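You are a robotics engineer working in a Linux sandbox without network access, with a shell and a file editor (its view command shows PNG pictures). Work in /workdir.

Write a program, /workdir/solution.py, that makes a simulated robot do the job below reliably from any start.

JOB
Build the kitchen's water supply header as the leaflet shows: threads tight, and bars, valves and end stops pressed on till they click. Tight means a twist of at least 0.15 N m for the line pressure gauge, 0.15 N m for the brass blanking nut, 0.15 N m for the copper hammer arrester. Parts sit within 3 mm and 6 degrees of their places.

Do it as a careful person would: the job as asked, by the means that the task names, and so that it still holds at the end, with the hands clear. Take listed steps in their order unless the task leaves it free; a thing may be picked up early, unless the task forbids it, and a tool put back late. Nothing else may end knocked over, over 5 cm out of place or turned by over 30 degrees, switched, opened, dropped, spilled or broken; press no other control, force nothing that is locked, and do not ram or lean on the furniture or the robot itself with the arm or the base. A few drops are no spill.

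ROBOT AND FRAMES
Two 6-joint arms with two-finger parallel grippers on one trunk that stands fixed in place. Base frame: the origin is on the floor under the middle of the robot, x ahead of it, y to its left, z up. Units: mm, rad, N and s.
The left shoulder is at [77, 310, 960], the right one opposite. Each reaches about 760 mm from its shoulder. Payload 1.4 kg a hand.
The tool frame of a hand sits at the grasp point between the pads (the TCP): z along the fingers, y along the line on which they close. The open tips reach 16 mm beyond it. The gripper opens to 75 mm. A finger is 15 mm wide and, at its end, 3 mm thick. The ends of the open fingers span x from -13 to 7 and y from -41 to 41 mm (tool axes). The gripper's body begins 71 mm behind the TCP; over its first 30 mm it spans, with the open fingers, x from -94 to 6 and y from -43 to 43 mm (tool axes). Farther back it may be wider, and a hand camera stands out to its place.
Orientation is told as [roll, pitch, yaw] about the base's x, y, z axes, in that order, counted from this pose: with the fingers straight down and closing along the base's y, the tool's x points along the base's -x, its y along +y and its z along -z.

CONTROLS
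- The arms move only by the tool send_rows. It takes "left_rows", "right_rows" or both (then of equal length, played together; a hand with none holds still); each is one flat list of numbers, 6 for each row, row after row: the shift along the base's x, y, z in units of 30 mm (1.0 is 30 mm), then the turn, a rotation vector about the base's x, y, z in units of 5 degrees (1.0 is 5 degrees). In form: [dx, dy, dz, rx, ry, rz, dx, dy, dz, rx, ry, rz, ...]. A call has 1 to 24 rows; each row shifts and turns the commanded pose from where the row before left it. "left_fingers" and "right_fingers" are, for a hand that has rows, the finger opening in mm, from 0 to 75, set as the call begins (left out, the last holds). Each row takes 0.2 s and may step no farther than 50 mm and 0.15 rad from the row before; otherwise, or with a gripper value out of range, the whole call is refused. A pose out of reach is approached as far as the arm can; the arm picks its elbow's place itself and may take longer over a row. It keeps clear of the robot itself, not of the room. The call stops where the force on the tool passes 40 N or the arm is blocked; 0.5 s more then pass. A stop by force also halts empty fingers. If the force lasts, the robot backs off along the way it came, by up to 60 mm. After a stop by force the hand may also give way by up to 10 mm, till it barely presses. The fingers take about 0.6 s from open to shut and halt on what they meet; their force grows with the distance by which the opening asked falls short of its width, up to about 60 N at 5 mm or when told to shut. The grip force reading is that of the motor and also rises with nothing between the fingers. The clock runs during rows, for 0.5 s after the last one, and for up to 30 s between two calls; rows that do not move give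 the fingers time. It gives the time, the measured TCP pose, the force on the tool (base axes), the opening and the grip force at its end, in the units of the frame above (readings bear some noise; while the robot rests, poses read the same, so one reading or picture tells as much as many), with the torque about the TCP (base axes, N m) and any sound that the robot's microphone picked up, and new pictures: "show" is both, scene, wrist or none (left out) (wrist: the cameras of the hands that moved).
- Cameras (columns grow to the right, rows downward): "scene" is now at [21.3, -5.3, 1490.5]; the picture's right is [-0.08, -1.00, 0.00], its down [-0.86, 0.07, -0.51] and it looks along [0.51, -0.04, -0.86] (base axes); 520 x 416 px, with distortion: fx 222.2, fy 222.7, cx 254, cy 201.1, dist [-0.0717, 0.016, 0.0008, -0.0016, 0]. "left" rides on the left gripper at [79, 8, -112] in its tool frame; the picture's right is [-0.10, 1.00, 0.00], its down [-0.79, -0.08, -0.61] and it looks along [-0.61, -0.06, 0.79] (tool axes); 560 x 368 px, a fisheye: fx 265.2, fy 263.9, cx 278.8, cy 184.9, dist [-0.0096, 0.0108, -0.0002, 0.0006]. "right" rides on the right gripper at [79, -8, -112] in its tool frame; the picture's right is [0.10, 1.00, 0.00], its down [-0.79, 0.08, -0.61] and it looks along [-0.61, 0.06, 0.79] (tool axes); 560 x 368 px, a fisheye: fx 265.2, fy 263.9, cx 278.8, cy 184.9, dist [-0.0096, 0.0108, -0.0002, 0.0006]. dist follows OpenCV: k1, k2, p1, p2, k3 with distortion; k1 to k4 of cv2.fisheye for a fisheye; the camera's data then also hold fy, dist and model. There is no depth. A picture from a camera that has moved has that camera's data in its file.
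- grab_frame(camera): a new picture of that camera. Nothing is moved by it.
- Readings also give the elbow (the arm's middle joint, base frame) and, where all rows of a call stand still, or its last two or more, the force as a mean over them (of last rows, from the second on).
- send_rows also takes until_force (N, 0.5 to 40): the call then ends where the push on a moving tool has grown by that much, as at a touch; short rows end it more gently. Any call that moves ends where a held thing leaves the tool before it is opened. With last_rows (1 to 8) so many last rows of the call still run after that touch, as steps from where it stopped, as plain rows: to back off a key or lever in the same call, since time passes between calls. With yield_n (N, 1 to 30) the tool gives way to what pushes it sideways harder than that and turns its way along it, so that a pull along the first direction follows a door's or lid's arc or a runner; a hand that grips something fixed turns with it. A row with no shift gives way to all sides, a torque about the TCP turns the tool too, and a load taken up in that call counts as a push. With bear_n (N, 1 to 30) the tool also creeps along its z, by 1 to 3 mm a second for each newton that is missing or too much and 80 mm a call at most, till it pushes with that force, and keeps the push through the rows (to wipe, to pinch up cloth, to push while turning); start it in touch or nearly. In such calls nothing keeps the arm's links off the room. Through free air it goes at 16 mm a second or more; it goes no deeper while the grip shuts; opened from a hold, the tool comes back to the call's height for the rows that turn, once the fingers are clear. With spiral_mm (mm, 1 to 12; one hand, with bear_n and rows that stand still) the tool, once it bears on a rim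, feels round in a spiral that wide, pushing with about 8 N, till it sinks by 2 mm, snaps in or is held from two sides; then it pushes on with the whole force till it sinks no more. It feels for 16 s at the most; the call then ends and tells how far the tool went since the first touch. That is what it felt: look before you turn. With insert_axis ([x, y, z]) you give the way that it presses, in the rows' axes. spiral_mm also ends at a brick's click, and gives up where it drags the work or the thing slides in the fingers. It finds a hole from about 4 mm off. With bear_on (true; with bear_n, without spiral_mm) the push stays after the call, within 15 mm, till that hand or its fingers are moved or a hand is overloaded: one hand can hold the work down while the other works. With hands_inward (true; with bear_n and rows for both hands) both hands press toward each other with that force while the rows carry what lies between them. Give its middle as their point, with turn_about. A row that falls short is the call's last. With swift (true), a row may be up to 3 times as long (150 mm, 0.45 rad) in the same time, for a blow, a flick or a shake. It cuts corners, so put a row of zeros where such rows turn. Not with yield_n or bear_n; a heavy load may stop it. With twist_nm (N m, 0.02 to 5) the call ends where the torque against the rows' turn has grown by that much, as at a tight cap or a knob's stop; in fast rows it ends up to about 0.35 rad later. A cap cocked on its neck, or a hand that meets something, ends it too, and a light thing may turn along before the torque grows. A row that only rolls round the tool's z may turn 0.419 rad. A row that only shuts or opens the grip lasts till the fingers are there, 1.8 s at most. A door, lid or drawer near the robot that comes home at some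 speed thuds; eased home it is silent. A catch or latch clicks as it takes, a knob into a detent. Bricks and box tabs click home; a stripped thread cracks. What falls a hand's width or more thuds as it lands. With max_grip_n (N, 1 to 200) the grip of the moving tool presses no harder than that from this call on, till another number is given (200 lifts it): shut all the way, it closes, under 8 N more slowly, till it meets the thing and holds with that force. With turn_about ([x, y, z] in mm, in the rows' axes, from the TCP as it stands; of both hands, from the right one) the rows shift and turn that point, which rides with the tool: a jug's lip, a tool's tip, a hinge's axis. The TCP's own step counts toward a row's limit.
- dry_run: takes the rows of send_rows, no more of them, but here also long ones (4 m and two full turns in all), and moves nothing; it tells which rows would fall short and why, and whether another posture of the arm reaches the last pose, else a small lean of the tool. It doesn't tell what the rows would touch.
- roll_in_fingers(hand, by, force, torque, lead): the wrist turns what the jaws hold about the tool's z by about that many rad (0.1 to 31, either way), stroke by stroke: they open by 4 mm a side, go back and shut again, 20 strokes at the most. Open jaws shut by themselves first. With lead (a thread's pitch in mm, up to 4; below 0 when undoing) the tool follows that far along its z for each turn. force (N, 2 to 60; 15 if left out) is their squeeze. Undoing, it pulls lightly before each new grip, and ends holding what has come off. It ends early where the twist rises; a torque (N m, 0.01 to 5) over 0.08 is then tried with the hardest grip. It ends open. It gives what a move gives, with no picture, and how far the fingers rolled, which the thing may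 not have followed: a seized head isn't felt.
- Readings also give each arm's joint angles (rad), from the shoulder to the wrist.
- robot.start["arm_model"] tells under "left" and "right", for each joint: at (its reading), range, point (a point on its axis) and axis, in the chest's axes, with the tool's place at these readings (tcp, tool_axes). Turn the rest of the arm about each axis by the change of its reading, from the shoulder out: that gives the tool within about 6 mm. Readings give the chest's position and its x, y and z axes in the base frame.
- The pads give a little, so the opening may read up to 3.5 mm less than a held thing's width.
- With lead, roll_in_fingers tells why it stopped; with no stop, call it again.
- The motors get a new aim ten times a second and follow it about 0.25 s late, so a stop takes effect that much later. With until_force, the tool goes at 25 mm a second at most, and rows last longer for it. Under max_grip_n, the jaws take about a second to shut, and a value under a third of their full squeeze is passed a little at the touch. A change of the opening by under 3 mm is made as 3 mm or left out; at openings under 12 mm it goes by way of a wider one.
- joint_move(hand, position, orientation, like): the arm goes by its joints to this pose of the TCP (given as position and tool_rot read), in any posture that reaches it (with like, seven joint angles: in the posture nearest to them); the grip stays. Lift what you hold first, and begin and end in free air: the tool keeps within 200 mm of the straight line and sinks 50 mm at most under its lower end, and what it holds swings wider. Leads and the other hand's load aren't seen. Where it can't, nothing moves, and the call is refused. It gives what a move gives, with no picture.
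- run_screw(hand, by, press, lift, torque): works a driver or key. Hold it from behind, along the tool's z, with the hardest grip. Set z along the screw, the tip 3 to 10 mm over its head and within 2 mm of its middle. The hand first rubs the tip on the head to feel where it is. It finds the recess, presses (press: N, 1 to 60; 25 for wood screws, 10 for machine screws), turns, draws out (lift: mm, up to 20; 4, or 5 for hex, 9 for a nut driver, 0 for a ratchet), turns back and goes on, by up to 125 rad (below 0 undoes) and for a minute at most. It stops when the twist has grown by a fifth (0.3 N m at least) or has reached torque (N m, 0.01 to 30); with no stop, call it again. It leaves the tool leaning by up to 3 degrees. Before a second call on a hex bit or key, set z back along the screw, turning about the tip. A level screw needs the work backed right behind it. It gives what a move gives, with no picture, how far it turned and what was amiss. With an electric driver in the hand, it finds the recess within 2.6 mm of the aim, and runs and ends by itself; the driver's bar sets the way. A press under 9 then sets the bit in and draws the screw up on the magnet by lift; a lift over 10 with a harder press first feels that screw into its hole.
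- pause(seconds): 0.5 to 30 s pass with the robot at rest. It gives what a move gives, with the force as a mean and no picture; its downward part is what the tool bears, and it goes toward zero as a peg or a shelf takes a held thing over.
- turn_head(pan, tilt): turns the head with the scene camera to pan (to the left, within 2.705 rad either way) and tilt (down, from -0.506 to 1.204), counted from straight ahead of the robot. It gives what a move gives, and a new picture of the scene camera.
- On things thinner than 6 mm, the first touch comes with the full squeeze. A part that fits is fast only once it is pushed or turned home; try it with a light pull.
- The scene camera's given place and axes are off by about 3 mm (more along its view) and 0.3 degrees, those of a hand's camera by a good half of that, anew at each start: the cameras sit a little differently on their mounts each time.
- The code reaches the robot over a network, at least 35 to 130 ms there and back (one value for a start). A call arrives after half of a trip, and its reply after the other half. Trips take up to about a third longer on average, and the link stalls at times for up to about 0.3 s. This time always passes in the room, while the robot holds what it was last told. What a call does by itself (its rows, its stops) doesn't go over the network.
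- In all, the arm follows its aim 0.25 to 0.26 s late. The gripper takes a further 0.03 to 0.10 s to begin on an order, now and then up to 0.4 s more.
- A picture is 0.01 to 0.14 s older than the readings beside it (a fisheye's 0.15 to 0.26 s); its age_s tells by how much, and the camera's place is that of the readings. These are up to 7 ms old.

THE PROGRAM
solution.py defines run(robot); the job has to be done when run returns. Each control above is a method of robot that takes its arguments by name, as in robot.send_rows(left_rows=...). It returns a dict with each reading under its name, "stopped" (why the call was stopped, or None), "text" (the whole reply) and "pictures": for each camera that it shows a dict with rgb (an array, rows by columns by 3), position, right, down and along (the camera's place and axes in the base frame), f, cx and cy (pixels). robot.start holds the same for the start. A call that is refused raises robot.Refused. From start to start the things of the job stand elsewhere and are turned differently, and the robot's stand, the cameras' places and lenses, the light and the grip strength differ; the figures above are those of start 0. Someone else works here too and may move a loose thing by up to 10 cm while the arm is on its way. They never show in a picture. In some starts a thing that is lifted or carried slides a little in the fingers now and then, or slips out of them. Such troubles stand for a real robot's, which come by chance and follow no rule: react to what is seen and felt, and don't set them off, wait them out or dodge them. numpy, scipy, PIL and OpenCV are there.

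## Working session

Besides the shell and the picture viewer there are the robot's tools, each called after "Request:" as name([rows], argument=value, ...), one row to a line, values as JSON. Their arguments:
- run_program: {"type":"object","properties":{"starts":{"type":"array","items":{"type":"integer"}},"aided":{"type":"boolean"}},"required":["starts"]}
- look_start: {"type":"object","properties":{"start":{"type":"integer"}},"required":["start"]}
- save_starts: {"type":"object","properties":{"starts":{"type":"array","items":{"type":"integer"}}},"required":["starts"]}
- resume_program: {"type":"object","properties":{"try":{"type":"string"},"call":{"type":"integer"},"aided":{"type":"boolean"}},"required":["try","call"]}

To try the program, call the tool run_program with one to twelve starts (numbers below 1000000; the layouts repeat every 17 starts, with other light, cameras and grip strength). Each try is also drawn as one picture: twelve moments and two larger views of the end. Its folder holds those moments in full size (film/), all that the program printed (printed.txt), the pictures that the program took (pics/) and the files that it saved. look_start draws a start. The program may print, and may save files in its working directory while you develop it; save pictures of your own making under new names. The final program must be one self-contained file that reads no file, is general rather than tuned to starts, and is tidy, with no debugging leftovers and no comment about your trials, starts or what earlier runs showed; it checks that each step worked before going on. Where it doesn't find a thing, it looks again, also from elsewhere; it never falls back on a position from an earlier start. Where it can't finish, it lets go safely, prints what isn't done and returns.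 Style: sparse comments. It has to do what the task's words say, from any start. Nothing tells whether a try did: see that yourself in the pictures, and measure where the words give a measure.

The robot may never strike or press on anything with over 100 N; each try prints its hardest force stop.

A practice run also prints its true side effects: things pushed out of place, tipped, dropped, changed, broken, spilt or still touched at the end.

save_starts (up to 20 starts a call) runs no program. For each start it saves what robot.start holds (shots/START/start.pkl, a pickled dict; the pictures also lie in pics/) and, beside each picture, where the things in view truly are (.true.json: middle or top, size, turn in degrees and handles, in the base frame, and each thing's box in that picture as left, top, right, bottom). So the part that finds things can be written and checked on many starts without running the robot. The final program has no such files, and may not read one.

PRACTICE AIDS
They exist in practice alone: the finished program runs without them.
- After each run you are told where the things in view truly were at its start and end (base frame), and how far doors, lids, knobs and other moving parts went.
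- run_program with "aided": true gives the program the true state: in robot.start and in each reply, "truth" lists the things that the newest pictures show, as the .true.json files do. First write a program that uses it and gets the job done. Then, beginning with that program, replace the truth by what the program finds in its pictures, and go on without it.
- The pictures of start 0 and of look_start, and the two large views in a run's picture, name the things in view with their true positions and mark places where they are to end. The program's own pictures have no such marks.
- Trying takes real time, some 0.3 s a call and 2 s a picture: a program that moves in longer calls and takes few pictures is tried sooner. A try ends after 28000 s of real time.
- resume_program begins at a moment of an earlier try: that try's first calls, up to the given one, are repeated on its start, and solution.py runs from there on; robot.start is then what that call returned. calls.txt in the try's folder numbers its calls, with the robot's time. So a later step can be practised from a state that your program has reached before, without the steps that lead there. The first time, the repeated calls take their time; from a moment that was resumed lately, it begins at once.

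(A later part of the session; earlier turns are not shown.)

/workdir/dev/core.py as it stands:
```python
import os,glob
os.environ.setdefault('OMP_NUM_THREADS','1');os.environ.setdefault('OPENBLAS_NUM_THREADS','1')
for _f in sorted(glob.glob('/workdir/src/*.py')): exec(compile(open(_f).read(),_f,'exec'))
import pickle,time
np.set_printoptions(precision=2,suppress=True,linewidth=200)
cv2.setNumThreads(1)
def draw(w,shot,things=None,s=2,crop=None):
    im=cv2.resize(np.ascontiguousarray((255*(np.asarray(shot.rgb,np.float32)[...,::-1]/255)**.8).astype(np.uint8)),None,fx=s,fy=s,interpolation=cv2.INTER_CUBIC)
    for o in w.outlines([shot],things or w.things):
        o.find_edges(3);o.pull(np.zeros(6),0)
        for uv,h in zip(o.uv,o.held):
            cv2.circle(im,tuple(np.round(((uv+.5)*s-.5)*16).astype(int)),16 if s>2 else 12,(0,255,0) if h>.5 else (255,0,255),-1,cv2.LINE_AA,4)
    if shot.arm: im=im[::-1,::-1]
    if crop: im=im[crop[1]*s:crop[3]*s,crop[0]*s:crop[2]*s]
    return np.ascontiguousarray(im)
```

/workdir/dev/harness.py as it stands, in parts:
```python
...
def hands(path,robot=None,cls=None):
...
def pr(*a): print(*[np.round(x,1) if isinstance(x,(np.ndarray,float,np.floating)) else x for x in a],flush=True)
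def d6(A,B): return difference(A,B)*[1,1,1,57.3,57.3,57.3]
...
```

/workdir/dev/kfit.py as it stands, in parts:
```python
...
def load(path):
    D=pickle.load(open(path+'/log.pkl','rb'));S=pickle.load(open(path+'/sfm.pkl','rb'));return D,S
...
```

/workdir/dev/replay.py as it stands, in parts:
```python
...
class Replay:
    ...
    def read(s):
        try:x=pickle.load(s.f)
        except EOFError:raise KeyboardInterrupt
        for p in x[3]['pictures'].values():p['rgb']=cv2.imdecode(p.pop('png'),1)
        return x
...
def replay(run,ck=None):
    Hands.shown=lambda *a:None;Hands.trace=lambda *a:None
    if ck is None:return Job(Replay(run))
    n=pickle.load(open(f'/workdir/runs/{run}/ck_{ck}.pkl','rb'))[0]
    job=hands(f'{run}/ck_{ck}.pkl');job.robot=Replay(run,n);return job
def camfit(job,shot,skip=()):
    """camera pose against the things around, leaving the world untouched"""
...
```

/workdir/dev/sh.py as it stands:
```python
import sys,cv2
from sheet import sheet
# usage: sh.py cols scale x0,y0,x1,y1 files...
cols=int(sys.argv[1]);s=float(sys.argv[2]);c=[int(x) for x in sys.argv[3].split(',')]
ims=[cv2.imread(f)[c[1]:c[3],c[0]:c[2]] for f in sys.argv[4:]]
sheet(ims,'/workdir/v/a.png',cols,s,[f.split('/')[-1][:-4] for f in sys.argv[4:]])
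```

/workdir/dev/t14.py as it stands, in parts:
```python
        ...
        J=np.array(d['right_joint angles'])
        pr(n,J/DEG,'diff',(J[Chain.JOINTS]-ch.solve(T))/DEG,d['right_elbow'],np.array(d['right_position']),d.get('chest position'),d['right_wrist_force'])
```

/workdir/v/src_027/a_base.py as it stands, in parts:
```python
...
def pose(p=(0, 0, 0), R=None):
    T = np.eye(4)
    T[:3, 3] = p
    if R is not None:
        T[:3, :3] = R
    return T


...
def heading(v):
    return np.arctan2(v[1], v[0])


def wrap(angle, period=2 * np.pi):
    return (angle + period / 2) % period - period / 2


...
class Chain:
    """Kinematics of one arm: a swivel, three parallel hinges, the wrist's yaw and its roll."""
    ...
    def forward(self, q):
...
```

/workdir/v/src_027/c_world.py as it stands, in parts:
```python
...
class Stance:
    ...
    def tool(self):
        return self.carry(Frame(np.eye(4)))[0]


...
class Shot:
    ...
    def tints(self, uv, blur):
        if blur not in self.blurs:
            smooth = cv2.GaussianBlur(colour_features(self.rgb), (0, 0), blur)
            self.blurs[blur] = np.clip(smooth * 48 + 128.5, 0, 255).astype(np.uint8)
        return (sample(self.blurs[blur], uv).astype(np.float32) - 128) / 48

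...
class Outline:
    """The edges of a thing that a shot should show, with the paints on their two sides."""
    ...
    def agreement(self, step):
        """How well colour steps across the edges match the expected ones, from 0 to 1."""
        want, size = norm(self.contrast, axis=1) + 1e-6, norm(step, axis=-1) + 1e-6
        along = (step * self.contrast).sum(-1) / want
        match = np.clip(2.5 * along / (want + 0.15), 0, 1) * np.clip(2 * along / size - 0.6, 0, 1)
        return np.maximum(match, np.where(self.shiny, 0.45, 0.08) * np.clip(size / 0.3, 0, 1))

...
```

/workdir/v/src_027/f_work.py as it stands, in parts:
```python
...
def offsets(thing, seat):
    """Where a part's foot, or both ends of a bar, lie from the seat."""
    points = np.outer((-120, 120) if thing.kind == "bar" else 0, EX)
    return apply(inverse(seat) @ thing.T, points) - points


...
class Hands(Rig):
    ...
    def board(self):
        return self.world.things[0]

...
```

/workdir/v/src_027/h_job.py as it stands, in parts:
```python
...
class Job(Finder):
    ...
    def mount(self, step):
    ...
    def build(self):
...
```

```bash
cd /workdir/dev; cat > t17.py <<'E'
from harness import *
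def lever_scores(self,shot,thing):
    T,scenery,scores=thing.frame.value,self.world.scenery(shot),[]
    for spin in SPINS:
        thing.frame.value=T@spin
        o=Outline(shot,thing,scenery,2)
        black=(o.paints==PAINT['black']).any(0)
        if black.sum()<1:scores.append([0]*3);continue
        tw=np.outer([-3.3,0,3.3],np.r_[0,0,0,o.T[:3,2]])*DEG
        pick=o.uv+np.einsum("nij,kj->kni",o.optics,tw);w=2.5
        after,before=(shot.tints(pick+k*w*o.normal,0.45*w) for k in (1,-1))
        scores.append(((o.agreement(after-before)-0.3)*black).sum(1))
    thing.frame.value=T
    return np.ravel(scores),(YAWS[:,None]/DEG+[-3.3,0,3.3]).ravel()
for f in sys.argv[1:]:
  for run,n,x,b in pickle.load(open(f,'rb')):
    s,shot,t=pickle.loads(b);t0=time.time()
    sc,sp=lever_scores(s,shot,t);i=sc.argmax()
    tr=wrap(x['yaw']-90-heading(t.T[:3,0])/DEG,360) if x and x['tilt']<8 and t.T[2,2]>.9 else np.nan
    b=wrap(sp[i],360);far=abs(wrap(sp-sp[i],360))>20
    if abs(b)>4 or abs(tr)>4 or '-v' in sys.argv:print(run[-2:],n,'H' if t.holder else ' ','true %.0f best %.0f score %.1f now %.1f second %.1f'%(tr,b,sc[i],sc[:3].max(),sc[far].max()),round(time.time()-t0,1))
E
(python3 t17.py ../v/valves_85.pkl > ../v/o1.txt &  python3 t17.py ../v/valves_86.pkl > ../v/o2.txt; wait); cat ../v/o1.txt ../v/o2.txt | head -80
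```

```text
85 385   true -27 best -23 score 17.9 now 8.6 second 11.9 0.1
85 392 H true -23 best -27 score 9.7 now 1.8 second 4.9 0.1
85 398   true -19 best -20 score 15.9 now 5.2 second 5.2 0.1
85 401   true -20 best -20 score 24.8 now -3.9 second 7.9 0.1
85 407 H true -23 best -20 score 20.9 now -5.9 second 4.2 0.1
85 411 H true -23 best -20 score 20.8 now -6.4 second 4.4 0.1
85 419   true -25 best -23 score 18.6 now -5.5 second 8.9 0.2
85 427 H true 5 best 3 score 7.5 now 7.5 second 5.6 0.1
85 511   true 0 best 133 score 17.3 now 15.3 second 15.3 0.1
97 419   true nan best -63 score 13.6 now 6.2 second 11.9 0.1
97 425 H true nan best 7 score 17.2 now 16.5 second 4.6 0.1
97 431   true nan best 17 score 15.2 now 9.6 second 10.4 0.1
97 435   true nan best -27 score 17.2 now 8.7 second 10.3 0.1
97 442 H true nan best 13 score 14.8 now 14.1 second 6.1 0.1
97 446 H true nan best 27 score 10.3 now 10.1 second 10.1 0.1
97 454   true nan best 27 score 7.6 now 5.5 second 5.5 0.1
97 478 H true nan best -7 score 19.9 now 18.9 second 13.0 0.1
97 484   true nan best 27 score 16.9 now 4.8 second 12.0 0.1
97 488   true nan best -27 score 13.8 now 8.7 second 10.3 0.1
97 495 H true 28 best 17 score 16.3 now 10.7 second 10.5 0.1
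97 498 H true 31 best 20 score 13.9 now 9.9 second 8.1 0.1
97 507   true 34 best 37 score 15.1 now 9.3 second 13.4 0.1
97 567   true nan best 177 score 9.6 now 1.1 second 8.2 0.1
97 570   true nan best -43 score 16.4 now 0.7 second 15.6 0.1
97 580 H true nan best 23 score 20.2 now 5.3 second 18.5 0.2
97 585 H true nan best 23 score 14.6 now 3.7 second 11.7 0.2
97 593   true nan best 20 score 17.8 now 4.7 second 15.2 0.2
97 596   true nan best -27 score 2.8 now 2.4 second 2.4 0.1
97 601 H true nan best -67 score 1.2 now 0.0 second 0.7 0.1
97 607   true nan best -7 score 11.4 now 11.2 second 8.4 0.1
97 610   true nan best 60 score 17.4 now 10.9 second 15.1 0.1
97 616 H true -0 best -7 score 18.1 now 14.9 second 13.0 0.1
97 622   true 0 best -7 score 16.7 now 12.3 second 10.0 0.1
90 392   true 3 best 47 score 5.8 now 3.0 second 4.5 0.1
90 401 H true 3 best -23 score 2.6 now 1.8 second 2.3 0.1
90 407   true 2 best 47 score 4.0 now 0.4 second 3.9 0.1
90 438 H true 0 best -103 score 2.5 now 0.0 second 2.2 0.1
88 438   true -37 best -37 score 16.2 now 10.3 second 10.3 0.1
88 444 H true -36 best -47 score 12.5 now -1.2 second 3.7 0.1
88 450   true -33 best -37 score 19.0 now 4.3 second 7.3 0.1
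88 524 H true 2 best 133 score 9.4 now 7.9 second 9.2 0.1
```

```bash
cd /workdir; python3 dev/sh.py 4 0.9 340,260,780,700 runs/027_start97/ov_0419_*.jpg runs/027_start97/ov_0435_*.jpg runs/027_start97/ov_0446_*.jpg runs/027_start97/ov_0495_*.jpg runs/027_start97/ov_0507_*.jpg runs/027_start97/ov_0580_*.jpg runs/027_start85/ov_0511_*.jpg runs/027_start88/ov_0524_*.jpg
```

```text
(no output)
```

View /workdir/v/a.png

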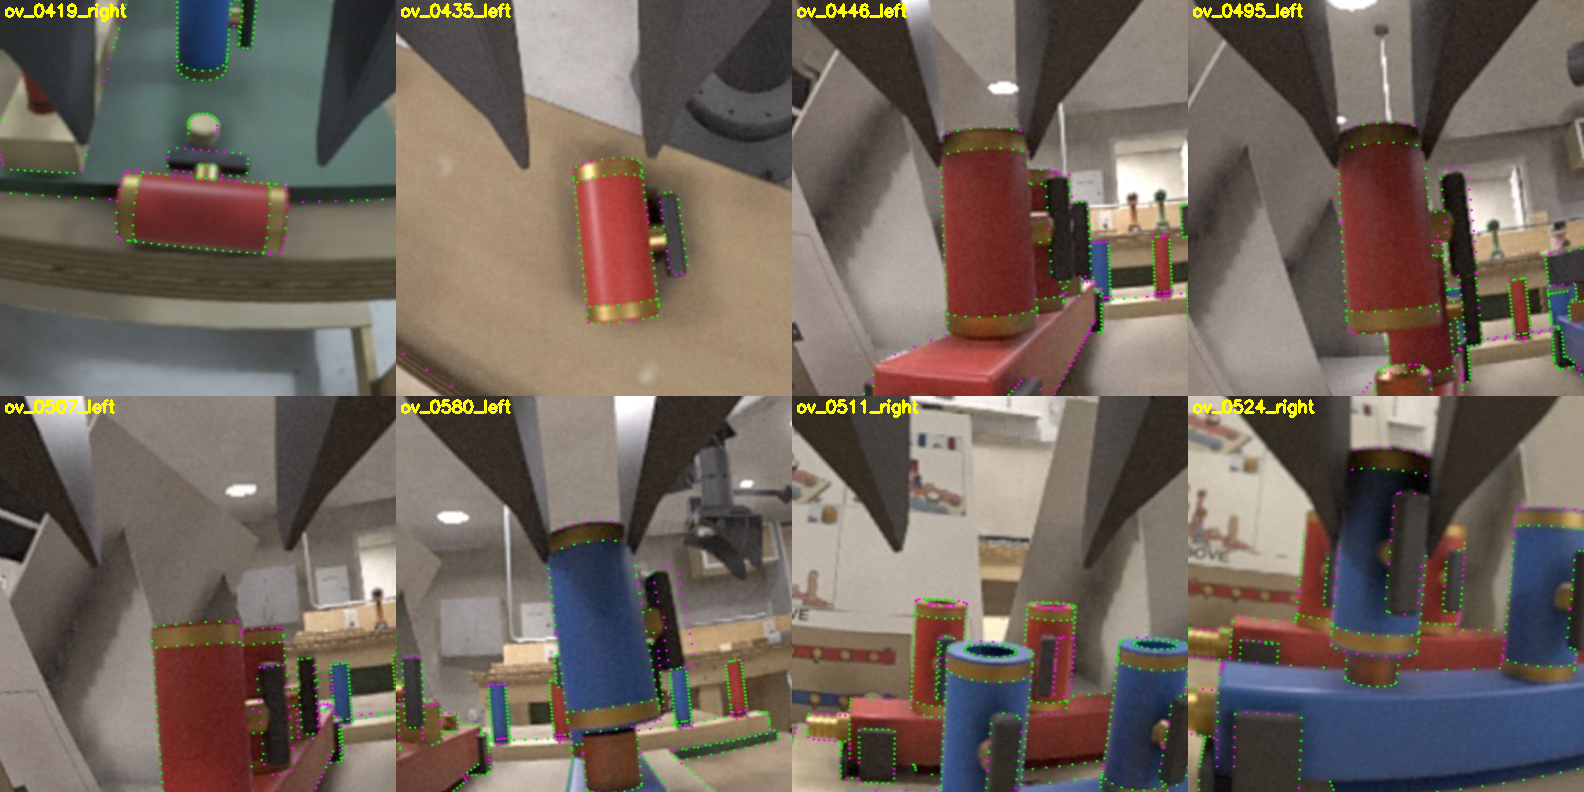

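```bash
cd /workdir/runs; for r in 90 86 94 97; do echo "--- $r"; sed -n '/checkpoint 08/,/checkpoint 09/p' 027_start$r/log.txt | grep -v " turn \| screw \|look arrester q .*[0-9]\]$" | cut -c1-200 | head -14; done; echo; grep -n -B8 -A3 "#292" 027_start91/log.txt | cut -c1-200 | head -24
```

```text
--- 90
== checkpoint 08 at call 554 t=1003.6 cpu 115
LEG arrester left True 0.4 h [ 0.  0. 45.] from (11, 40) to (-10, 39) [587.5   9.3 793.4] [ 0. -0.  1.]
  #564 look arrester q [72] [587.7   9.  811.7] [-0.2 -0.2  8.7] inhand [-0.6  0.3 46. ] (-21, 38)
  #566 t=1023.8 lower arrester 0 [ 0. -0.  0.] [-0.7 -0.2  5.1  0.   0.3  0.2]
  #567 look arrester q [71] [587.9   9.1 798.8] [-0.5 -1.2  9.8] inhand [-0.4  0.1 45.8] (-21, 36)
  #567 t=1023.8 lower arrester 0 [ 0. -0.  0.] [ 0.3 -0.2  5.4 -0.5 -2.  -0.2]
  #569 look arrester q [60] [587.7   9.6 798.6] [ -1.   -0.4 -43.8] inhand [-0.3  0.1 45.3] (-20, 34)
!! #571 t=1029.2 Trouble("the left arm can't reach [585.  14. 876.]")
the left arm can't reach [585.  14. 876.]
  #571 t=1029.2 stroke arrester right [ 0.  0. 45.] 90.0 54.6
!! #571 t=1029.2 Trouble('the left arm finds no free way')
the left arm finds no free way
  #571 t=1029.2 stroke arrester right [ 0.  0. 45.] 90.0 54.6
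!! #571 t=1029.2 Trouble('the left arm finds no free way')
--- 86
== checkpoint 08 at call 681 t=1345.4 cpu 237
LEG arrester left True 2.5 h [ 0.  0. 75.] from (44, 55) to (-10, 54) [589.  -90.8 793.2] [ 0. -0.  1.]
  #690 look arrester q [70] [585.  -92.3 809.4] [ -0.2   1.1 -25.5] inhand [ 3.1  0.4 80.1] (15, 56)
  #694 t=1369.0 lower arrester 0 [ 0. -0.  0.] [-3.3  2.2  7.   0.7  0.8  0. ]
  #695 look arrester q [69] [588.1 -90.6 799.4] [ -0.   -0.8 -30.3] inhand [ 3.4  0.5 80.1] (15, 53)
  #695 t=1369.0 lower arrester 0 [ 0. -0.  0.] [-0.9  0.2  6.2 -0.3 -1.4  0.1]
  #697 look arrester q [69] [588.9 -89.  799.8] [ -0.5  -0.5 -78.1] inhand [ 3.1  0.3 79.8] (15, 51)
!! #699 t=1373.9 Trouble("the left arm can't reach [588. -89. 908.]")
the left arm can't reach [588. -89. 908.]
  #699 t=1373.9 stroke arrester right [ 0.  0. 45.] 90.0 54.6
== checkpoint 09 at call 801 t=1553.6 cpu 245
--- 94
== checkpoint 08 at call 584 t=1029.0 cpu 100
LEG arrester left True 2.5 h [ 0.  0. 75.] from (32, 55) to (-10, 54) [635.1 -38.3 793. ] [ 0. -0.  1.]
  #592 look arrester q [69] [629.6 -39.8 810.4] [  0.4   0.6 -13.2] inhand [ 2.8 -0.1 75.8] (3, 54)
  #595 t=1048.9 lower arrester 0 [ 0. -0.  0.] [-3.6  2.4  5.5  0.4  0.6 -0.1]
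  #596 look arrester q [63] [633.6 -37.9 799.2] [  0.   -0.6 -20.2] inhand [ 2.8 -0.  75.4] (4, 52)
  #596 t=1048.9 lower arrester 0 [ 0. -0.  0.] [-1.5  0.4  6.2 -0.3 -1.5 -0.6]
  #598 look arrester q [67] [634.6 -37.8 799. ] [ -0.5  -0.5 -55.8] inhand [ 2.3 -0.  75.2] (4, 49)
!! #600 t=1053.8 Trouble("the left arm can't reach [633. -36. 904.]")
the left arm can't reach [633. -36. 904.]
  #600 t=1053.8 stroke arrester right [ 0.  0. 60.] 90.0 54.6
== checkpoint 09 at call 713 t=1250.7 cpu 109
--- 97
== checkpoint 08 at call 642 t=1215.1 cpu 148
LEG arrester left False 2.6 h [ 0.  0. 45.] from (5, 25) to (0, 25) [439.   79.1 739.4] [0. 0. 1.]
  #649 look arrester q [39, 45, 48] [442.   78.8 748.2] [-0.8  0.8 -2.1] inhand [-5.8 -0.4 45.3] (2, 26)
LEG arrester right True 0.4 h [ 0.  0. 45.] from (34, 44) to (40, 44) [639.  -90.9 793.1] [ 0. -0.  1.]
  #663 look arrester q [53, 52, 51] [639.4 -91.9 808.5] [-0.7 -0.3 18.4] inhand [-0.4 -0.3 43.8] (21, 44)
  #668 t=1263.5 lower arrester 0 [0. 0. 0.] [-1.3 -3.2  5.1 -1.3  0.   0.1]
  #669 look arrester q [53, 54, 64] [638.2 -91.6 799. ] [ 0.7 -0.6 21.9] inhand [ 0.2  0.4 43.1] (9, 42)
  #669 t=1263.5 lower arrester 0 [0. 0. 0.] [-0.8 -0.7  5.8  0.7 -1.4 11.9]
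  #671 look arrester q [55, 56, 57] [637.2 -90.5 799.2] [ -0.5   0.  -32.5] inhand [ 0.6  0.2 42.7] (10, 41)
!! #673 t=1269.7 Trouble("the right arm can't reach [634. -89. 872.]")
the right arm can't reach [634. -89. 872.]
  #673 t=1269.7 stroke arrester right [ 0.  0. 60.] 90.0 54.6
== checkpoint 09 at call 780 t=1455.0 cpu 160

137-  #279 t=536.1 screw nut 24 -0.0 1 0.0 1.7
138-  #281 t=538.9 turn right [ 0.  -0.9  0.2 -0.3 -0.   0.7] 1.5 1.9 [6.1 1.  3.1] 27.4
139-  #282 t=540.0 turn right [-0.8 -1.   0.6 -0.1 -0.3  1.6] 6.4 6.7 [ 3.6 -0.2  0.3] 27.1
140-  #285 look nut q [66] [637.9 -33.9 793.2] [-0.   0.3 13. ]
141-  #285 t=542.7 screw nut 25 -0.0 1 15.7 1.7
142-== checkpoint 02 at call 286 t=544.8 cpu 82
143-LEG gauge right True 0.3 h [ 0.  0. 39.] from (56, 35) to (50, 35) [537.8 -92.9 793.4] [ 0. -0.  1.]
144-  #288 look gauge q [69] [410.6 174.5 739.4] [-0.1  0.1  6. ]
145:  #292 stopped in row 8 (right hand): the held thing left the tool; the commanded pose is now the measured one ['heard: thud']
146:!! #292 t=555.6 Stopped('stopped in row 8 (right hand): the held thing left the tool; the commanded pose is now the measured one')
147-stopped in row 8 (right hand): the held thing left the tool; the commanded pose is now the measured one
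148-!! #293 t=556.4 Lost("the gauge isn't in the fingers")
149-the gauge isn't in the fingers
```

```bash
cd /workdir/dev; python3 - <<'E'
from replay import *
R=Replay('027_start91')
while True:
    n,name,kw,r=R.read()
    if n in range(289,294):
        print(n,name,len(kw.get('right_rows',[]))//6,r.get('right_position'),r.get('right_finger_gap'),r.get('right_finger_force'),r['stopped'])
        if n==292:print(np.cumsum(np.reshape(kw['right_rows'],(-1,6))[:,:3]*30,0)[:12])
    if n>293:break
E
grep -l "left the tool" ../runs/02[5-7]*/log.txt | while read f; do grep -B3 -A0 "left the tool.*\[" $f | cut -c1-170 | sed "s|^|${f:8:11} |"; done | head -40; cd ..; python3 dev/sh.py 1 1 0,0,2000,2000 runs/027_start91/film/$(ls runs/027_start91/film | sed -n 3p)
```

```text
289 send_rows 5 [399.1, 187.3, 799.7] 74.9 0.0 None
290 send_rows 1 [399.2, 187.2, 798.2] 48.2 51.4 None
291 send_rows 6 [401.8, 186.0, 865.3] 48.2 50.7 None
292 send_rows 17 [490.4, 72.4, 906.4] 0.0 38.4 stopped in row 8 (right hand): the held thing left the tool; the commanded pose is now the measured one
[[   2.05    1.28   19.51]
 [  16.    -12.37   28.68]
 [  28.54  -27.42   29.13]
 [  40.42  -42.81   29.57]
 [  57.01  -66.46   30.18]
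 [  72.09  -90.7    30.72]
 [  85.65 -115.43   31.21]
 [  97.67 -140.55   31.64]
 [ 108.15 -165.95   32.01]
 [ 117.09 -191.54   32.31]
 [ 124.5  -217.22   32.54]
 [ 130.39 -242.89   32.71]]
293 send_rows 1 [490.4, 72.4, 906.5] 0.0 38.3 None
027_start85 == checkpoint 17 at call 869 t=1419.9 cpu 134
027_start85 LEG stop left True 1.1 h [ 0.  0. 20.] from (36, 35) to (-40, 35) [487.1 -31.3 886.9] [0. 0. 1.]
027_start85   #871 look stop q [73] [529.8 284.9 749.1] [-0.   0.1  5.7] err [-2.2 -0.1 -1. ] tilt 0
027_start85   #874 stopped in row 5 (left hand): the held thing left the tool; the commanded pose is now the measured one []
027_start91 == checkpoint 02 at call 286 t=544.8 cpu 82
027_start91 LEG gauge right True 0.3 h [ 0.  0. 39.] from (56, 35) to (50, 35) [537.8 -92.9 793.4] [ 0. -0.  1.]
027_start91   #288 look gauge q [69] [410.6 174.5 739.4] [-0.1  0.1  6. ]
027_start91   #292 stopped in row 8 (right hand): the held thing left the tool; the commanded pose is now the measured one ['heard: thud']
027_start99 == checkpoint stock at call 63 t=140.5 cpu 59
027_start99 LEG red bar left True 0.3 h [-30.   0.  41.] from (68, 40) to (-20, 40) [634.5  48.  766. ] [ 0. -0.  1.]
027_start99   #65 look red bar q [68] [554.6 442.8 750.1] [-0.4 -0.  -1.8] err [-2.2 -1.1 -0.2] tilt 0
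027_start99   #68 stopped in row 5 (left hand): the held thing left the tool; the commanded pose is now the measured one []
```

View /workdir/v/a.png

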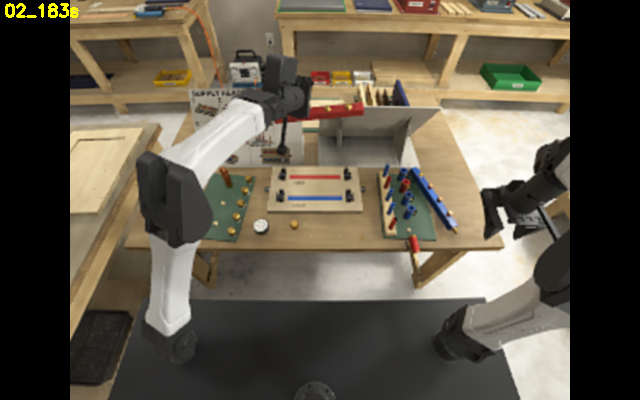

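```bash
cd /workdir/dev; python3 - <<'E'
from replay import *
job=hands('027_start94/ck_18.pkl');c=job.left.chain
print(c.points,c.axes,c.tool[:3,3],c.low/DEG,c.high/DEG,job.board.p)
R=Replay('027_start94')
try:
  while True:
    n,name,kw,r=R.read()
    if n>=958 and (r['stopped'] or n in(959,960,961,962)):
        q=np.array(r['left_joint angles'])[Chain.JOINTS];T,J,p=c.forward(q+job.left.offsets.value)
        print(n,(r['stopped'] or '')[:100],q/DEG,T[:3,3],p[2:].round().tolist())
except KeyboardInterrupt:pass
E
sed -n '/checkpoint 18/,$p' ../runs/027_start94/log.txt | grep -v "^stopped\|^the" | cut -c1-170 | head -24; ls ../runs/027_start94/film
```

```text
[[ 60.   300.1  919.2 ]
 [ 80.03 300.1  960.1 ]
 [343.99 300.1  960.14]
 [404.   300.1  715.07]
 [443.45 300.1  641.12]
 [404.   300.1  605.76]] [[ 0.  0. -1.]
 [-0.  1.  0.]
 [-0.  1.  0.]
 [-0.  1.  0.]
 [ 1.  0. -0.]
 [ 0. -0.  1.]] [359.98 300.1  474.76] [-148.  -88.    2.  -88.    2. -118.] [173. 118. 175.  88. 178. 118.] [584.46  51.45 757.34]
959  [19.48 46.7  89.32 41.88 72.02 44.92] [407.16  91.63 782.68] [[261.0, 230.0, 1140.0], [463.0, 160.0, 1004.0], [500.0, 147.0, 930.0], [459.0, 150.0, 897.0]]
960  [19.42 46.58 89.73 41.31 72.02 44.81] [407.39  92.03 781.84] [[261.0, 230.0, 1140.0], [462.0, 161.0, 1004.0], [499.0, 148.0, 930.0], [458.0, 150.0, 896.0]]
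961  [19.42 46.7  89.5  41.6  72.02 44.69] [407.31  92.12 781.95] [[262.0, 230.0, 1140.0], [462.0, 161.0, 1004.0], [500.0, 148.0, 930.0], [459.0, 150.0, 896.0]]
962  [19.6  46.98 89.61 39.59 71.1  43.77] [411.35  87.43 779.93] [[262.0, 229.0, 1139.0], [462.0, 160.0, 1001.0], [501.0, 146.0, 929.0], [461.0, 148.0, 894.0]]
974 stopped in row 1 (left hand): the arm was blocked (forearm on something outside); the commanded pose [23.2  55.98 66.52 64.11 83.42 52.08] [423.17  86.53 796.14] [[281.0, 207.0, 1106.0], [501.0, 114.0, 1024.0], [526.0, 103.0, 945.0], [484.0, 117.0, 917.0]]
978 stopped in row 5 (left hand): the arm was blocked (forearm on something outside); the commanded pose [23.2  55.81 66.98 63.48 83.42 52.2 ] [423.69  86.26 795.24] [[280.0, 207.0, 1107.0], [500.0, 115.0, 1024.0], [526.0, 104.0, 945.0], [484.0, 117.0, 916.0]]
986 stopped in row 1 (left hand): the arm was blocked (forearm on something outside); the commanded pose [18.62 45.38 90.41 42.4  70.07 44.69] [404.1   93.77 790.95] [[259.0, 234.0, 1144.0], [461.0, 168.0, 1010.0], [498.0, 155.0, 935.0], [457.0, 156.0, 903.0]]
991 stopped in row 1 (left hand): the arm was blocked (forearm on something outside); the commanded pose [23.32 56.61 65.49 64.69 83.88 52.43] [424.68  86.22 795.12] [[282.0, 206.0, 1104.0], [502.0, 112.0, 1024.0], [528.0, 102.0, 944.0], [485.0, 115.0, 916.0]]
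997 stopped in row 1 (left hand): the arm was blocked (forearm on something outside); the commanded pose [23.38 56.09 66.29 64.52 83.82 52.6 ] [422.49  86.44 796.08] [[281.0, 206.0, 1106.0], [501.0, 113.0, 1024.0], [526.0, 102.0, 945.0], [483.0, 116.0, 917.0]]
1001 stopped in row 5 (left hand): the arm was blocked (forearm on something outside); the commanded pose [23.2  55.52 67.32 63.08 83.82 52.31] [424.63  87.03 795.36] [[280.0, 207.0, 1108.0], [499.0, 115.0, 1025.0], [526.0, 104.0, 946.0], [484.0, 117.0, 917.0]]
== checkpoint 18 at call 938 t=1587.3 cpu 140
LEG stop left False 7.9 h [ 0.   4.  12.5] from (-1, 38) to (30, 38) [383.2  85.  751.6] [0.9 0.5 0. ]
  #940 look stop q [69] [667.4 266.6 752.2] [68.4 69.2 68.1] err [-6.7  3.5  0.2] tilt 88
  #948 look stop q [66] [378.5  84.  766.7] [52.6 89.7 90.6] inhand [-0.2  0.9 13.9] (-90, 127) err [-8.8 -2.4  0.8] tilt 89
  #954 look stop q [71] [383.9  87.9 753.1] [51.6 90.7 91.7] err [-6.6 -1.3  1.2] tilt 88
LEG stop left True 2.7 h [ 0.5  2.8 15.8] from (31, -14, -10) to (-50, 75) [533.4 140.9 886.9] [0. 0. 1.]
  #956 look stop q [62] [385.3  88.7 753.1] [52.2 90.8 91. ] err [-5.1 -0.6  1.2] tilt 88
  #957  ['the left forearm leant on something, up to 8 N']
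  #958  ['the left forearm leant on something, up to 12 N']
  #959  ['the left forearm leant on something, up to 12 N']
  #960  ['the left forearm leant on something, up to 14 N']
  #961  ['the left forearm leant on something, up to 16 N']
  #962  ['the left forearm leant on something, up to 16 N']
!! #962 t=1629.6 Lost("the stop isn't in the fingers")
  #963  ['the left forearm leant on something, up to 17 N']
  #964  ['the left forearm leant on something, up to 16 N']
  #969 t=1642.0 examine stop [383.  93. 751.] [0.8 0.5 0. ] 1 68 59 28
LEG stop left True 3.7 h [-0.5  2.8 15.8] from (32, -14, 10) to (-50, 75) [533.3 140.9 886.9] [0. 0. 1.]
  #972 look stop q [65] [383.   93.1 751.2] [50.7 91.7 91.8] err [-5.7 -0.9 -0.7] tilt 88
  #973  ['the left forearm leant on something, up to 13 N']
  #974 stopped in row 1 (left hand): the arm was blocked (forearm on something outside); the commanded pose is now the measured one ['the left forearm leant on something,
!! #974 t=1658.2 Stopped('stopped in row 1 (left hand): the arm was blocked (forearm on something outside); the commanded pose is now the measured one')
LEG stop left True 3.7 h [-0.5  2.8 15.8] from (32, -15, 10) to (-50, 75) [533.3 140.9 886.9] [0. 0. 1.]
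  #977 look stop q [65] [383.   93.1 751.1] [50.4 91.6 92.2] err [-5.7 -0.8 -0.8] tilt 88
00_0s.png
01_45s.png
02_90s.png
03_174s.png
04_278s.png
05_431s.png
06_594s.png
07_812s.png
08_1001s.png
09_1233s.png
10_1441s.png
11_1715s.png
```

```bash
cd /workdir/dev; cat t11.py; grep -n "checkpoint\|!!" ../runs/027_start99/log.txt | cut -c1-110 | head -20; timeout 550 python3 t11.py 027_start99 01 330 2>&1 | cut -c1-170 | head -40
```

```text
from replay import *
job=replay(sys.argv[1],sys.argv[2]);end=int(sys.argv[3])
sh=Job.shoot
def shoot(s,a):
    shot=sh(s,a)
    if s.robot.n>end:raise KeyboardInterrupt
    C0,C,q,sd=camfit(s,shot,[t for t in s.parts if t.kind in THREADED])
    T=a.T;Tt=C@inverse(C0)@T
    pr(s.robot.n,a.side[0],'q',a.q/DEG,'strain',(a.chain.solve(a.aim)-a.q)/DEG,'Q',round(q*100),'tcp err',d6(Tt,T),'dq',(a.true_joints(Tt)-a.true_joints(T))/DEG)
    return shot
Job.shoot=shoot
try:job.build()
except KeyboardInterrupt:pass
for a in job.arms:pr(a.side,a.offsets.value/DEG,a.chain.low/DEG,a.chain.high/DEG)
8:== checkpoint stock at call 63 t=140.5 cpu 59
12:!! #68 t=151.2 Stopped('stopped in row 5 (left hand): the held thing left the tool; the commanded pose is n
14:!! #69 t=152.0 Lost("the red bar isn't in the fingers")
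32:== checkpoint 00 at call 103 t=209.3 cpu 70
55:== checkpoint 01 at call 142 t=260.3 cpu 74
73:!! #187 t=336.0 Lost('the nut has left its thread')
95:!! #232 t=420.4 Lost('the nut has left its thread')
108:!! #260 t=476.2 Lost('the nut has left its thread')
121:!! #288 t=532.6 Lost('the nut has left its thread')
134:!! #314 t=573.8 Lost('the nut has left its thread')
163:!! #369 t=661.1 Lost('the nut has left its thread')
145 l q [ -3.   67.   50.6  35.2  46.4 -57.6] strain [ 0.1  0.5  0.3 -0.3 -0.3 -0.1] Q 58 tcp err [-0.2 -1.9 -1.   0.   0.3 -0.1] dq [ 0.2  0.3 -0.4  0.3  0.1  0.2]
151 l q [ 29.4  58.2  59.5  14.8 104.1   9.1] strain [ 0.   0.4 -0.2 -0.6  0.2  0.1] Q 63 tcp err [-0.9 -2.2 -0.7 -0.   0.1 -0.4] dq [ 0.2  0.1 -0.1  0.  -0.2 -0.1]
158 l q [ 29.1  59.4  59.9  13.7 103.2   8.2] strain [-0.   2.   1.3  2.8 -0.5  0.2] Q 62 tcp err [ 0.2  0.7 -0.5  0.1 -0.1  0.1] dq [-0.   0.   0.1 -0.2  0.1 -0.1]
160 l q [ 20.7  67.4  42.3  30.5  63.7 -31.6] strain [-0.2  2.5  0.3  2.1 -0.1 -0.3] Q 61 tcp err [ 0.3 -0.2 -0.2  0.2  0.   0.2] dq [ 0.1  0.2 -0.4  0.2  0.3  0.1]
166 r q [ 24.9  62.7  45.8  22.4  64.7 -21.1] strain [-0.   0.6 -0.3 -0.2 -0.3  0.3] Q 70 tcp err [-6.5  2.2 -1.7 -0.   0.3  0.1] dq [ 0.4 -1.6  3.5 -1.7  0.2  0.4]
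187 r q [ 24.6  64.5  50.5  15.9  64.9 -20.6] strain [-0.2  0.6 -0.1  0.1 -0.3 -0.2] Q 61 tcp err [-5.6  0.4 -1.6  0.1  0.2 -0. ] dq [ 0.2 -1.5  3.2 -1.7  0.   0.3]
the nut has left its thread
191 l q [ 32.5  57.4  39.   48.2 109.8  22.5] strain [ 0.1 -0.1  0.9 -0.8  0.3  0.1] Q 66 tcp err [-0.6 -0.5 -0.7  0.  -0.  -0.1] dq [ 0.1 -0.2  0.5 -0.3  0.  -0. ]
193 l q [ 19.8  53.6  45.5  44.   71.1 -27.4] strain [-0.  -0.  -0.3  0.1 -0.1 -0.1] Q 66 tcp err [-0.9 -0.1 -0.8  0.   0.2  0.1] dq [ 0.1 -0.1  0.4 -0.1  0.1  0.1]
196 r q [ 25.   62.2  47.8  21.   65.  -21.1] strain [-0.1  1.  -1.2  0.3 -0.4  0.3] Q 67 tcp err [-5.   0.8 -1.8 -0.   0.3 -0. ] dq [ 0.3 -1.3  2.8 -1.4  0.1  0.3]
215 r q [ 24.6  64.9  50.7  15.2  65.  -20.9] strain [-0.2  0.4 -0.1  0.2 -0.4 -0.1] Q 64 tcp err [-5.5  0.6 -0.8  0.   0.1 -0. ] dq [ 0.3 -1.6  3.3 -1.8  0.2  0.3]
232 r q [ 24.7  64.2  52.2  14.1  64.7 -20.7] strain [-0.2  0.8 -0.8  0.8 -0.2 -0.2] Q 64 tcp err [-4.9  0.5 -0.5  0.1  0.1  0. ] dq [ 0.2 -1.4  3.  -1.6  0.1  0.3]
the nut has left its thread
236 l q [ 32.5  55.1  44.3  45.4 109.8  22.7] strain [ 0.1  0.9 -1.1  0.3  0.3  0. ] Q 66 tcp err [-0.5 -0.9  0.5 -0.  -0.  -0.1] dq [ 0.1 -0.1  0.  -0.  -0.  -0. ]
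238 l q [ 20.   53.5  46.6  43.3  71.1 -27.3] strain [-0.1 -0.3  0.1 -0.1 -0.2 -0.2] Q 65 tcp err [-0.4 -0.6 -0.7  0.   0.   0.1] dq [ 0.1 -0.1  0.3 -0.3  0.1  0.2]
241 r q [ 24.8  63.8  44.5  22.8  64.7 -21.1] strain [ 0.   0.   1.  -1.1 -0.2  0.3] Q 70 tcp err [-7.9  2.3 -1.8 -0.4  0.1 -0.1] dq [ 0.6 -2.3  4.6 -2.3  0.7  0.4]
260 r q [ 24.5  64.8  51.1  15.2  65.  -20.7] strain [-0.1  0.6 -0.2  0.  -0.3 -0.2] Q 62 tcp err [-5.2  0.5 -0.9  0.1  0.1  0. ] dq [ 0.2 -1.5  3.1 -1.7  0.   0.3]
the nut has left its thread
264 l q [ 32.   56.7  41.5  46.5 109.5  22.2] strain [ 0.3  0.4 -0.2 -0.2  0.4  0.2] Q 65 tcp err [-0.6 -0.7  0.3  0.   0.  -0.1] dq [ 0.1 -0.  -0.1  0.1  0.  -0. ]
266 l q [ 19.9  54.2  46.3  42.9  71.5 -27.3] strain [-0.2 -0.2 -0.6  0.4 -0.4 -0.2] Q 66 tcp err [-0.3 -0.  -0.3 -0.   0.   0.1] dq [ 0.  -0.1  0.2 -0.1  0.   0.1]
269 r q [ 24.9  62.2  47.6  21.   64.8 -21. ] strain [ 0.   1.  -0.7 -0.2 -0.3  0.3] Q 69 tcp err [-5.4  1.4 -1.5 -0.1  0.2 -0. ] dq [ 0.3 -1.4  2.9 -1.4  0.2  0.3]
288 r q [ 24.5  65.   51.   14.8  64.7 -20.9] strain [-0.2  0.4  0.   0.1 -0.3 -0.1] Q 63 tcp err [-5.5  0.5 -0.6  0.1  0.  -0. ] dq [ 0.3 -1.7  3.5 -1.9  0.2  0.3]
the nut has left its thread
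291 r q [ 34.7  53.5  45.4  38.4 106.6  22.6] strain [ 0.2 -1.2  1.7 -1.   0.3  0.5] Q 70 tcp err [-1.7 -0.7 -0.8  0.   0.2  0. ] dq [ 0.  -0.6  1.2 -0.5 -0.1  0.1]
293 r q [ 21.1  50.8  54.7  31.8  65.1 -25.8] strain [-0.2 -0.7  0.3 -0.3 -0.4 -0.3] Q 67 tcp err [-0.9  0.9 -1.4  0.1 -0.1 -0.1] dq [ 0.1 -0.4  1.2 -1.   0.1  0.3]
295 r q [ 24.8  63.2  47.2  20.4  64.7 -21.1] strain [ 0.1  0.5 -0.6  0.2 -0.2  0.3] Q 67 tcp err [-5.1  0.9 -1.1 -0.1  0.3 -0.1] dq [ 0.3 -1.4  2.8 -1.3  0.2  0.3]
314 r q [ 24.6  65.1  51.3  14.2  65.  -20.7] strain [-0.2  0.5 -0.2  0.5 -0.4 -0.2] Q 63 tcp err [-5.1  0.  -0.5 -0.   0.2 -0.1] dq [ 0.2 -1.5  2.9 -1.4  0.2  0.3]
the nut has left its thread
317 r q [ 34.9  53.5  46.1  37.9 106.9  22.5] strain [ 0.1 -1.   1.1 -0.7  0.1  0.5] Q 70 tcp err [-0.9 -0.5 -0.6 -0.   0.2 -0. ] dq [-0.  -0.2  0.5 -0.1 -0.1  0. ]
319 r q [ 21.1  50.6  55.1  31.1  64.8 -25.9] strain [-0.2 -0.4  0.   0.  -0.3 -0.3] Q 67 tcp err [-0.5  1.3 -1.6  0.  -0.  -0.2] dq [ 0.2 -0.1  0.6 -0.7  0.2  0.3]
321 r q [ 24.7  63.8  45.4  21.5  64.6 -21.1] strain [ 0.1  0.1  0.5 -0.5 -0.2  0.3] Q 68 tcp err [-5.   0.1 -0.5 -0.   0.2 -0. ] dq [ 0.2 -1.7  3.3 -1.5  0.1  0.3]
left [ 0.2  0.   0.3 -0.4 -0.1  4. ] [-148.  -88.    2.  -88.    2. -118.] [173. 118. 175.  88. 178. 118.]
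right [-0.4  0.3 -2.5  6.7 -1.8 -3.8] [-148.  -88.    2.  -88.    2. -118.] [173. 118. 175.  88. 178. 118.]
```

```bash
cd /workdir/dev; cat > t18.py <<'E'
from replay import *
job=replay(sys.argv[1],sys.argv[2]);ns=[int(x) for x in sys.argv[3:]]
sh=Job.shoot
def shoot(s,a):
    shot=sh(s,a)
    if s.robot.n>max(ns):raise KeyboardInterrupt
    if s.robot.n in ns:
        f=shot.lens.f;p=s.robot.last['pictures'][a.side];print(s.robot.n,a.side,f,shot.lens.c,shot.lens.k[:4],p.get('age_s'),s.robot.last.get('chest position'))
        for k in (.94,.97,.985,1,1.015,1.03,1.06):
            shot.lens.f=f*k
            C0,C,q,sd=camfit(s,shot,[t for t in s.parts if t.kind in THREADED])
            pr('  ',k*100,'Q',round(q*100),d6(C,C0),sd[:3])
        shot.lens.f=f
    return shot
Job.shoot=shoot
try:job.build()
except KeyboardInterrupt:pass
for a in job.arms:pr(a.side,a.offsets.value/DEG,d6(a.base.value,pose(a.chain.points[0])),d6(a.mount.value,a.given_mount))
E
timeout 550 python3 t18.py 027_start99 01 166 293 295 2>&1 | cut -c1-170 | grep -v "^the" | head -40; cd ..;  python3 dev/sh.py 2 0.8 0,0,1120,736 runs/027_start99/ov_0166_right.jpg runs/027_start99/ov_0187_right.jpg
```

```text
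166 right [265.2 263.9] [278.8 184.9] [-0.01  0.01 -0.    0.  ] 0.159 None
   94.0 Q 57 [-7.6  9.3 -3.2  0.8 -1.1 -1.7] [1.4 1.4 0.4]
   97.0 Q 60 [-6.2  5.7 -2.1  0.3 -0.3 -0.5] [1.4 1.4 0.3]
   98.5 Q 67 [-6.2  3.9 -1.7  0.1  0.1 -0.2] [1.4 1.4 0.3]
   100 Q 70 [-6.3  2.1 -1.3 -0.   0.3  0.1] [1.4 1.4 0.3]
   101.5 Q 66 [-6.4  0.3 -1.  -0.2  0.5  0.4] [1.4 1.4 0.3]
   103.0 Q 59 [-6.3 -1.6 -0.6 -0.3  0.7  0.8] [1.4 1.4 0.3]
   106.0 Q 53 [-5.2 -8.   1.5 -0.7  1.1  1.7] [1.5 1.4 0.3]
293 right [265.2 263.9] [278.8 184.9] [-0.01  0.01 -0.    0.  ] 0.169 None
   94.0 Q 53 [ 1.9 10.8 -3.9  0.7 -0.2 -1.1] [1.2 1.1 0.3]
   97.0 Q 64 [ 0.1  6.2 -3.6  0.5 -0.3 -0.6] [1.2 1.  0.3]
   98.5 Q 66 [-0.5  3.6 -2.8  0.3 -0.2 -0.3] [1.2 1.  0.3]
   100 Q 67 [-1.3  1.  -1.7  0.1 -0.1 -0.1] [1.2 1.  0.3]
   101.5 Q 65 [-1.8 -1.8 -0.7 -0.   0.1  0.1] [1.2 1.  0.3]
   103.0 Q 63 [-2.2 -4.9  0.5 -0.2  0.3  0.3] [1.3 1.  0.3]
   106.0 Q 56 [ -2.6 -11.3   3.1  -0.5   0.7   0.8] [1.3 1.1 0.3]
295 right [265.2 263.9] [278.8 184.9] [-0.01  0.01 -0.    0.  ] 0.164 None
   94.0 Q 50 [-5.9  8.  -1.9  0.5 -0.9 -1.8] [1.1 1.  0.3]
   97.0 Q 59 [-5.3  4.1 -1.1  0.2 -0.3 -0.8] [1.1 1.  0.3]
   98.5 Q 66 [-5.3  2.6 -0.8  0.1 -0.  -0.4] [1.1 1.  0.3]
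   100 Q 67 [-5.2  1.  -0.6 -0.1  0.3 -0.1] [1.1 1.  0.3]
   101.5 Q 61 [-5.5 -0.9 -0.3 -0.2  0.5  0.2] [1.1 1.  0.3]
   103.0 Q 55 [-5.2 -3.1  0.1 -0.3  0.7  0.6] [1.1 1.  0.3]
   106.0 Q 55 [-4.4 -6.4  0.9 -0.7  1.3  1.6] [1.1 1.  0.3]
left [ 0.2  0.   0.3 -0.3 -0.1  4. ] [-0.9  3.3 -1.8  0.  -1.1 -0. ] [-2.5 -0.4  1.5 -0.1  0.2 -0. ]
right [-0.4  0.2 -2.3  6.6 -1.8 -3.8] [ 11.6  -1.8 -12.4  -0.1  -0.7  -0.1] [-0.1  0.5  0.  -0.1 -0.1 -0.1]
```

View /workdir/v/a.png

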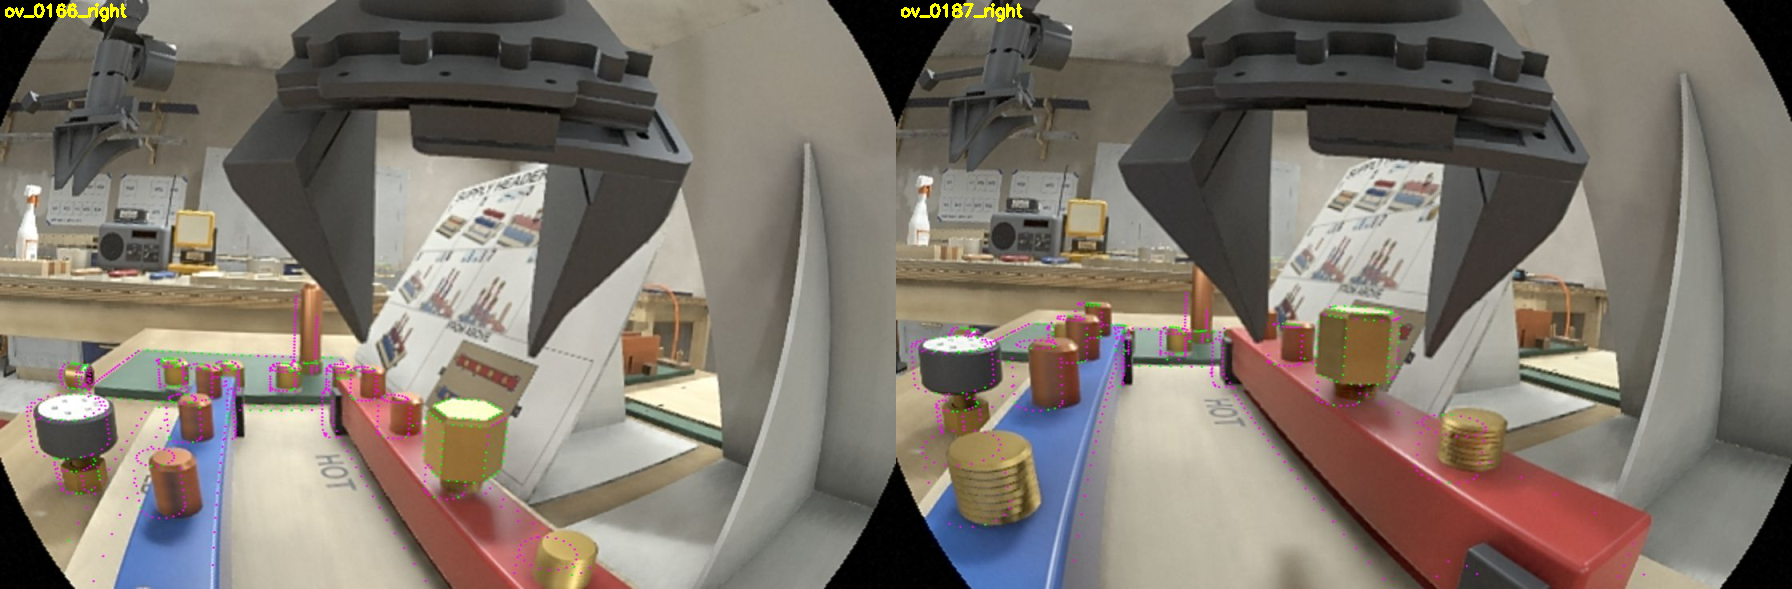

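```bash
cd /workdir/dev; cat t12.py | head -30; python3 - <<'E'
from replay import *
for run in ('027_start99','027_start88','025_start74'):
    R=Replay(run);st=R.start
    for side in ('left','right'):
        c=Chain(st,side);m=st['arm_model'][side]
        print(run,side,(c.points-c.points[0])[1:,[0,2]].round(1).tolist(),(c.tool[:3,3]-c.points[0]).round(1),c.points[0].round(1),(np.array(m['at'])/DEG).round(1))
E
```

```text
from replay import *
run=sys.argv[1];job=replay(run);D=[];survey=[]
sh=Job.shoot
def note(s,a,shot,n,extra):
    C0,C,q,sd=camfit(s,shot,[t for t in s.parts if t.kind in THREADED])
    D.append(dict(n=n,side=a.side,C0=C0,C=C,Q=q,sd=sd,bent=shot.stances[a].q,**extra))
def shoot(s,a):
    shot=sh(s,a)
    extra=dict(q=a.q.copy(),aim=a.chain.solve(a.aim),play=a.play.copy(),load=a.load and a.load.kind,wrench=a.wrench.copy(),pic={k:v for k,v in s.robot.last['pictures'][a.side].items() if k!='rgb'})
    if s.robot.t>float(sys.argv[2]):raise KeyboardInterrupt
    if not s.parts:survey.append((a,shot,s.robot.n,extra))
    else:
        while survey:note(s,*survey.pop(0)) if survey[0][1].stances[survey[0][0]].slack in s.world.unknowns else survey.pop(0)
        note(s,a,shot,s.robot.n,extra)
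    return shot
Job.shoot=shoot
rv=Job.review
def review(s,shots):
    rv(s,shots)
    while survey:note(s,*survey.pop(0))
Job.review=review
try:job.build()
except (KeyboardInterrupt,Trouble):pass
pickle.dump((D,{a.side:(a.chain,a.offsets.value,a.base.value,a.mount.value,a.given_mount) for a in job.arms}),open(f'/workdir/v/cam_{run}.pkl','wb'))
print(run,len(D),[np.round(a.offsets.value/DEG,1) for a in job.arms])
027_start99 left [[20.0, 40.9], [284.0, 40.9], [344.0, -204.1], [383.6, -278.0], [344.0, -313.4]] [ 300.1    0.  -444.3] [ 60.  299.9 919.1] [-34.1   5.    0.  101.2  73.2  90.7 -33.9]
027_start99 right [[20.1, 40.9], [284.0, 41.0], [344.1, -204.1], [383.6, -278.1], [344.1, -313.4]] [ 300.1    0.  -444.4] [  60.  -300.1  919.1] [-32.6   5.    0.  101.   74.2  90.8 -32.6]
027_start88 left [[20.0, 40.9], [284.0, 41.0], [344.0, -204.0], [383.6, -278.0], [344.0, -313.4]] [ 300.     0.  -444.4] [ 60.  300.  919.1] [-28.    5.6   0.   88.3  85.4  91.1 -28. ]
027_start88 right [[20.0, 40.9], [284.0, 40.9], [344.0, -204.1], [383.5, -278.1], [344.0, -313.4]] [ 300.1    0.  -444.4] [  60.  -300.   919.1] [-38.3   3.9   0.  102.2  73.4  90.8 -38.1]
025_start74 left [[20.1, 40.9], [284.0, 41.0], [344.0, -204.0], [383.5, -278.0], [344.0, -313.3]] [ 300.1    0.  -444.4] [ 60.  300.2 919.1] [32.5 18.1  0.  84.8 76.7 89.7 32.3]
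025_start74 right [[20.0, 40.9], [284.0, 40.9], [344.0, -204.1], [383.5, -278.1], [344.0, -313.4]] [ 300.1    0.  -444.4] [  60.  -299.8  919.1] [-38.7   5.    0.  100.8  73.9  90.7 -38.8]
```

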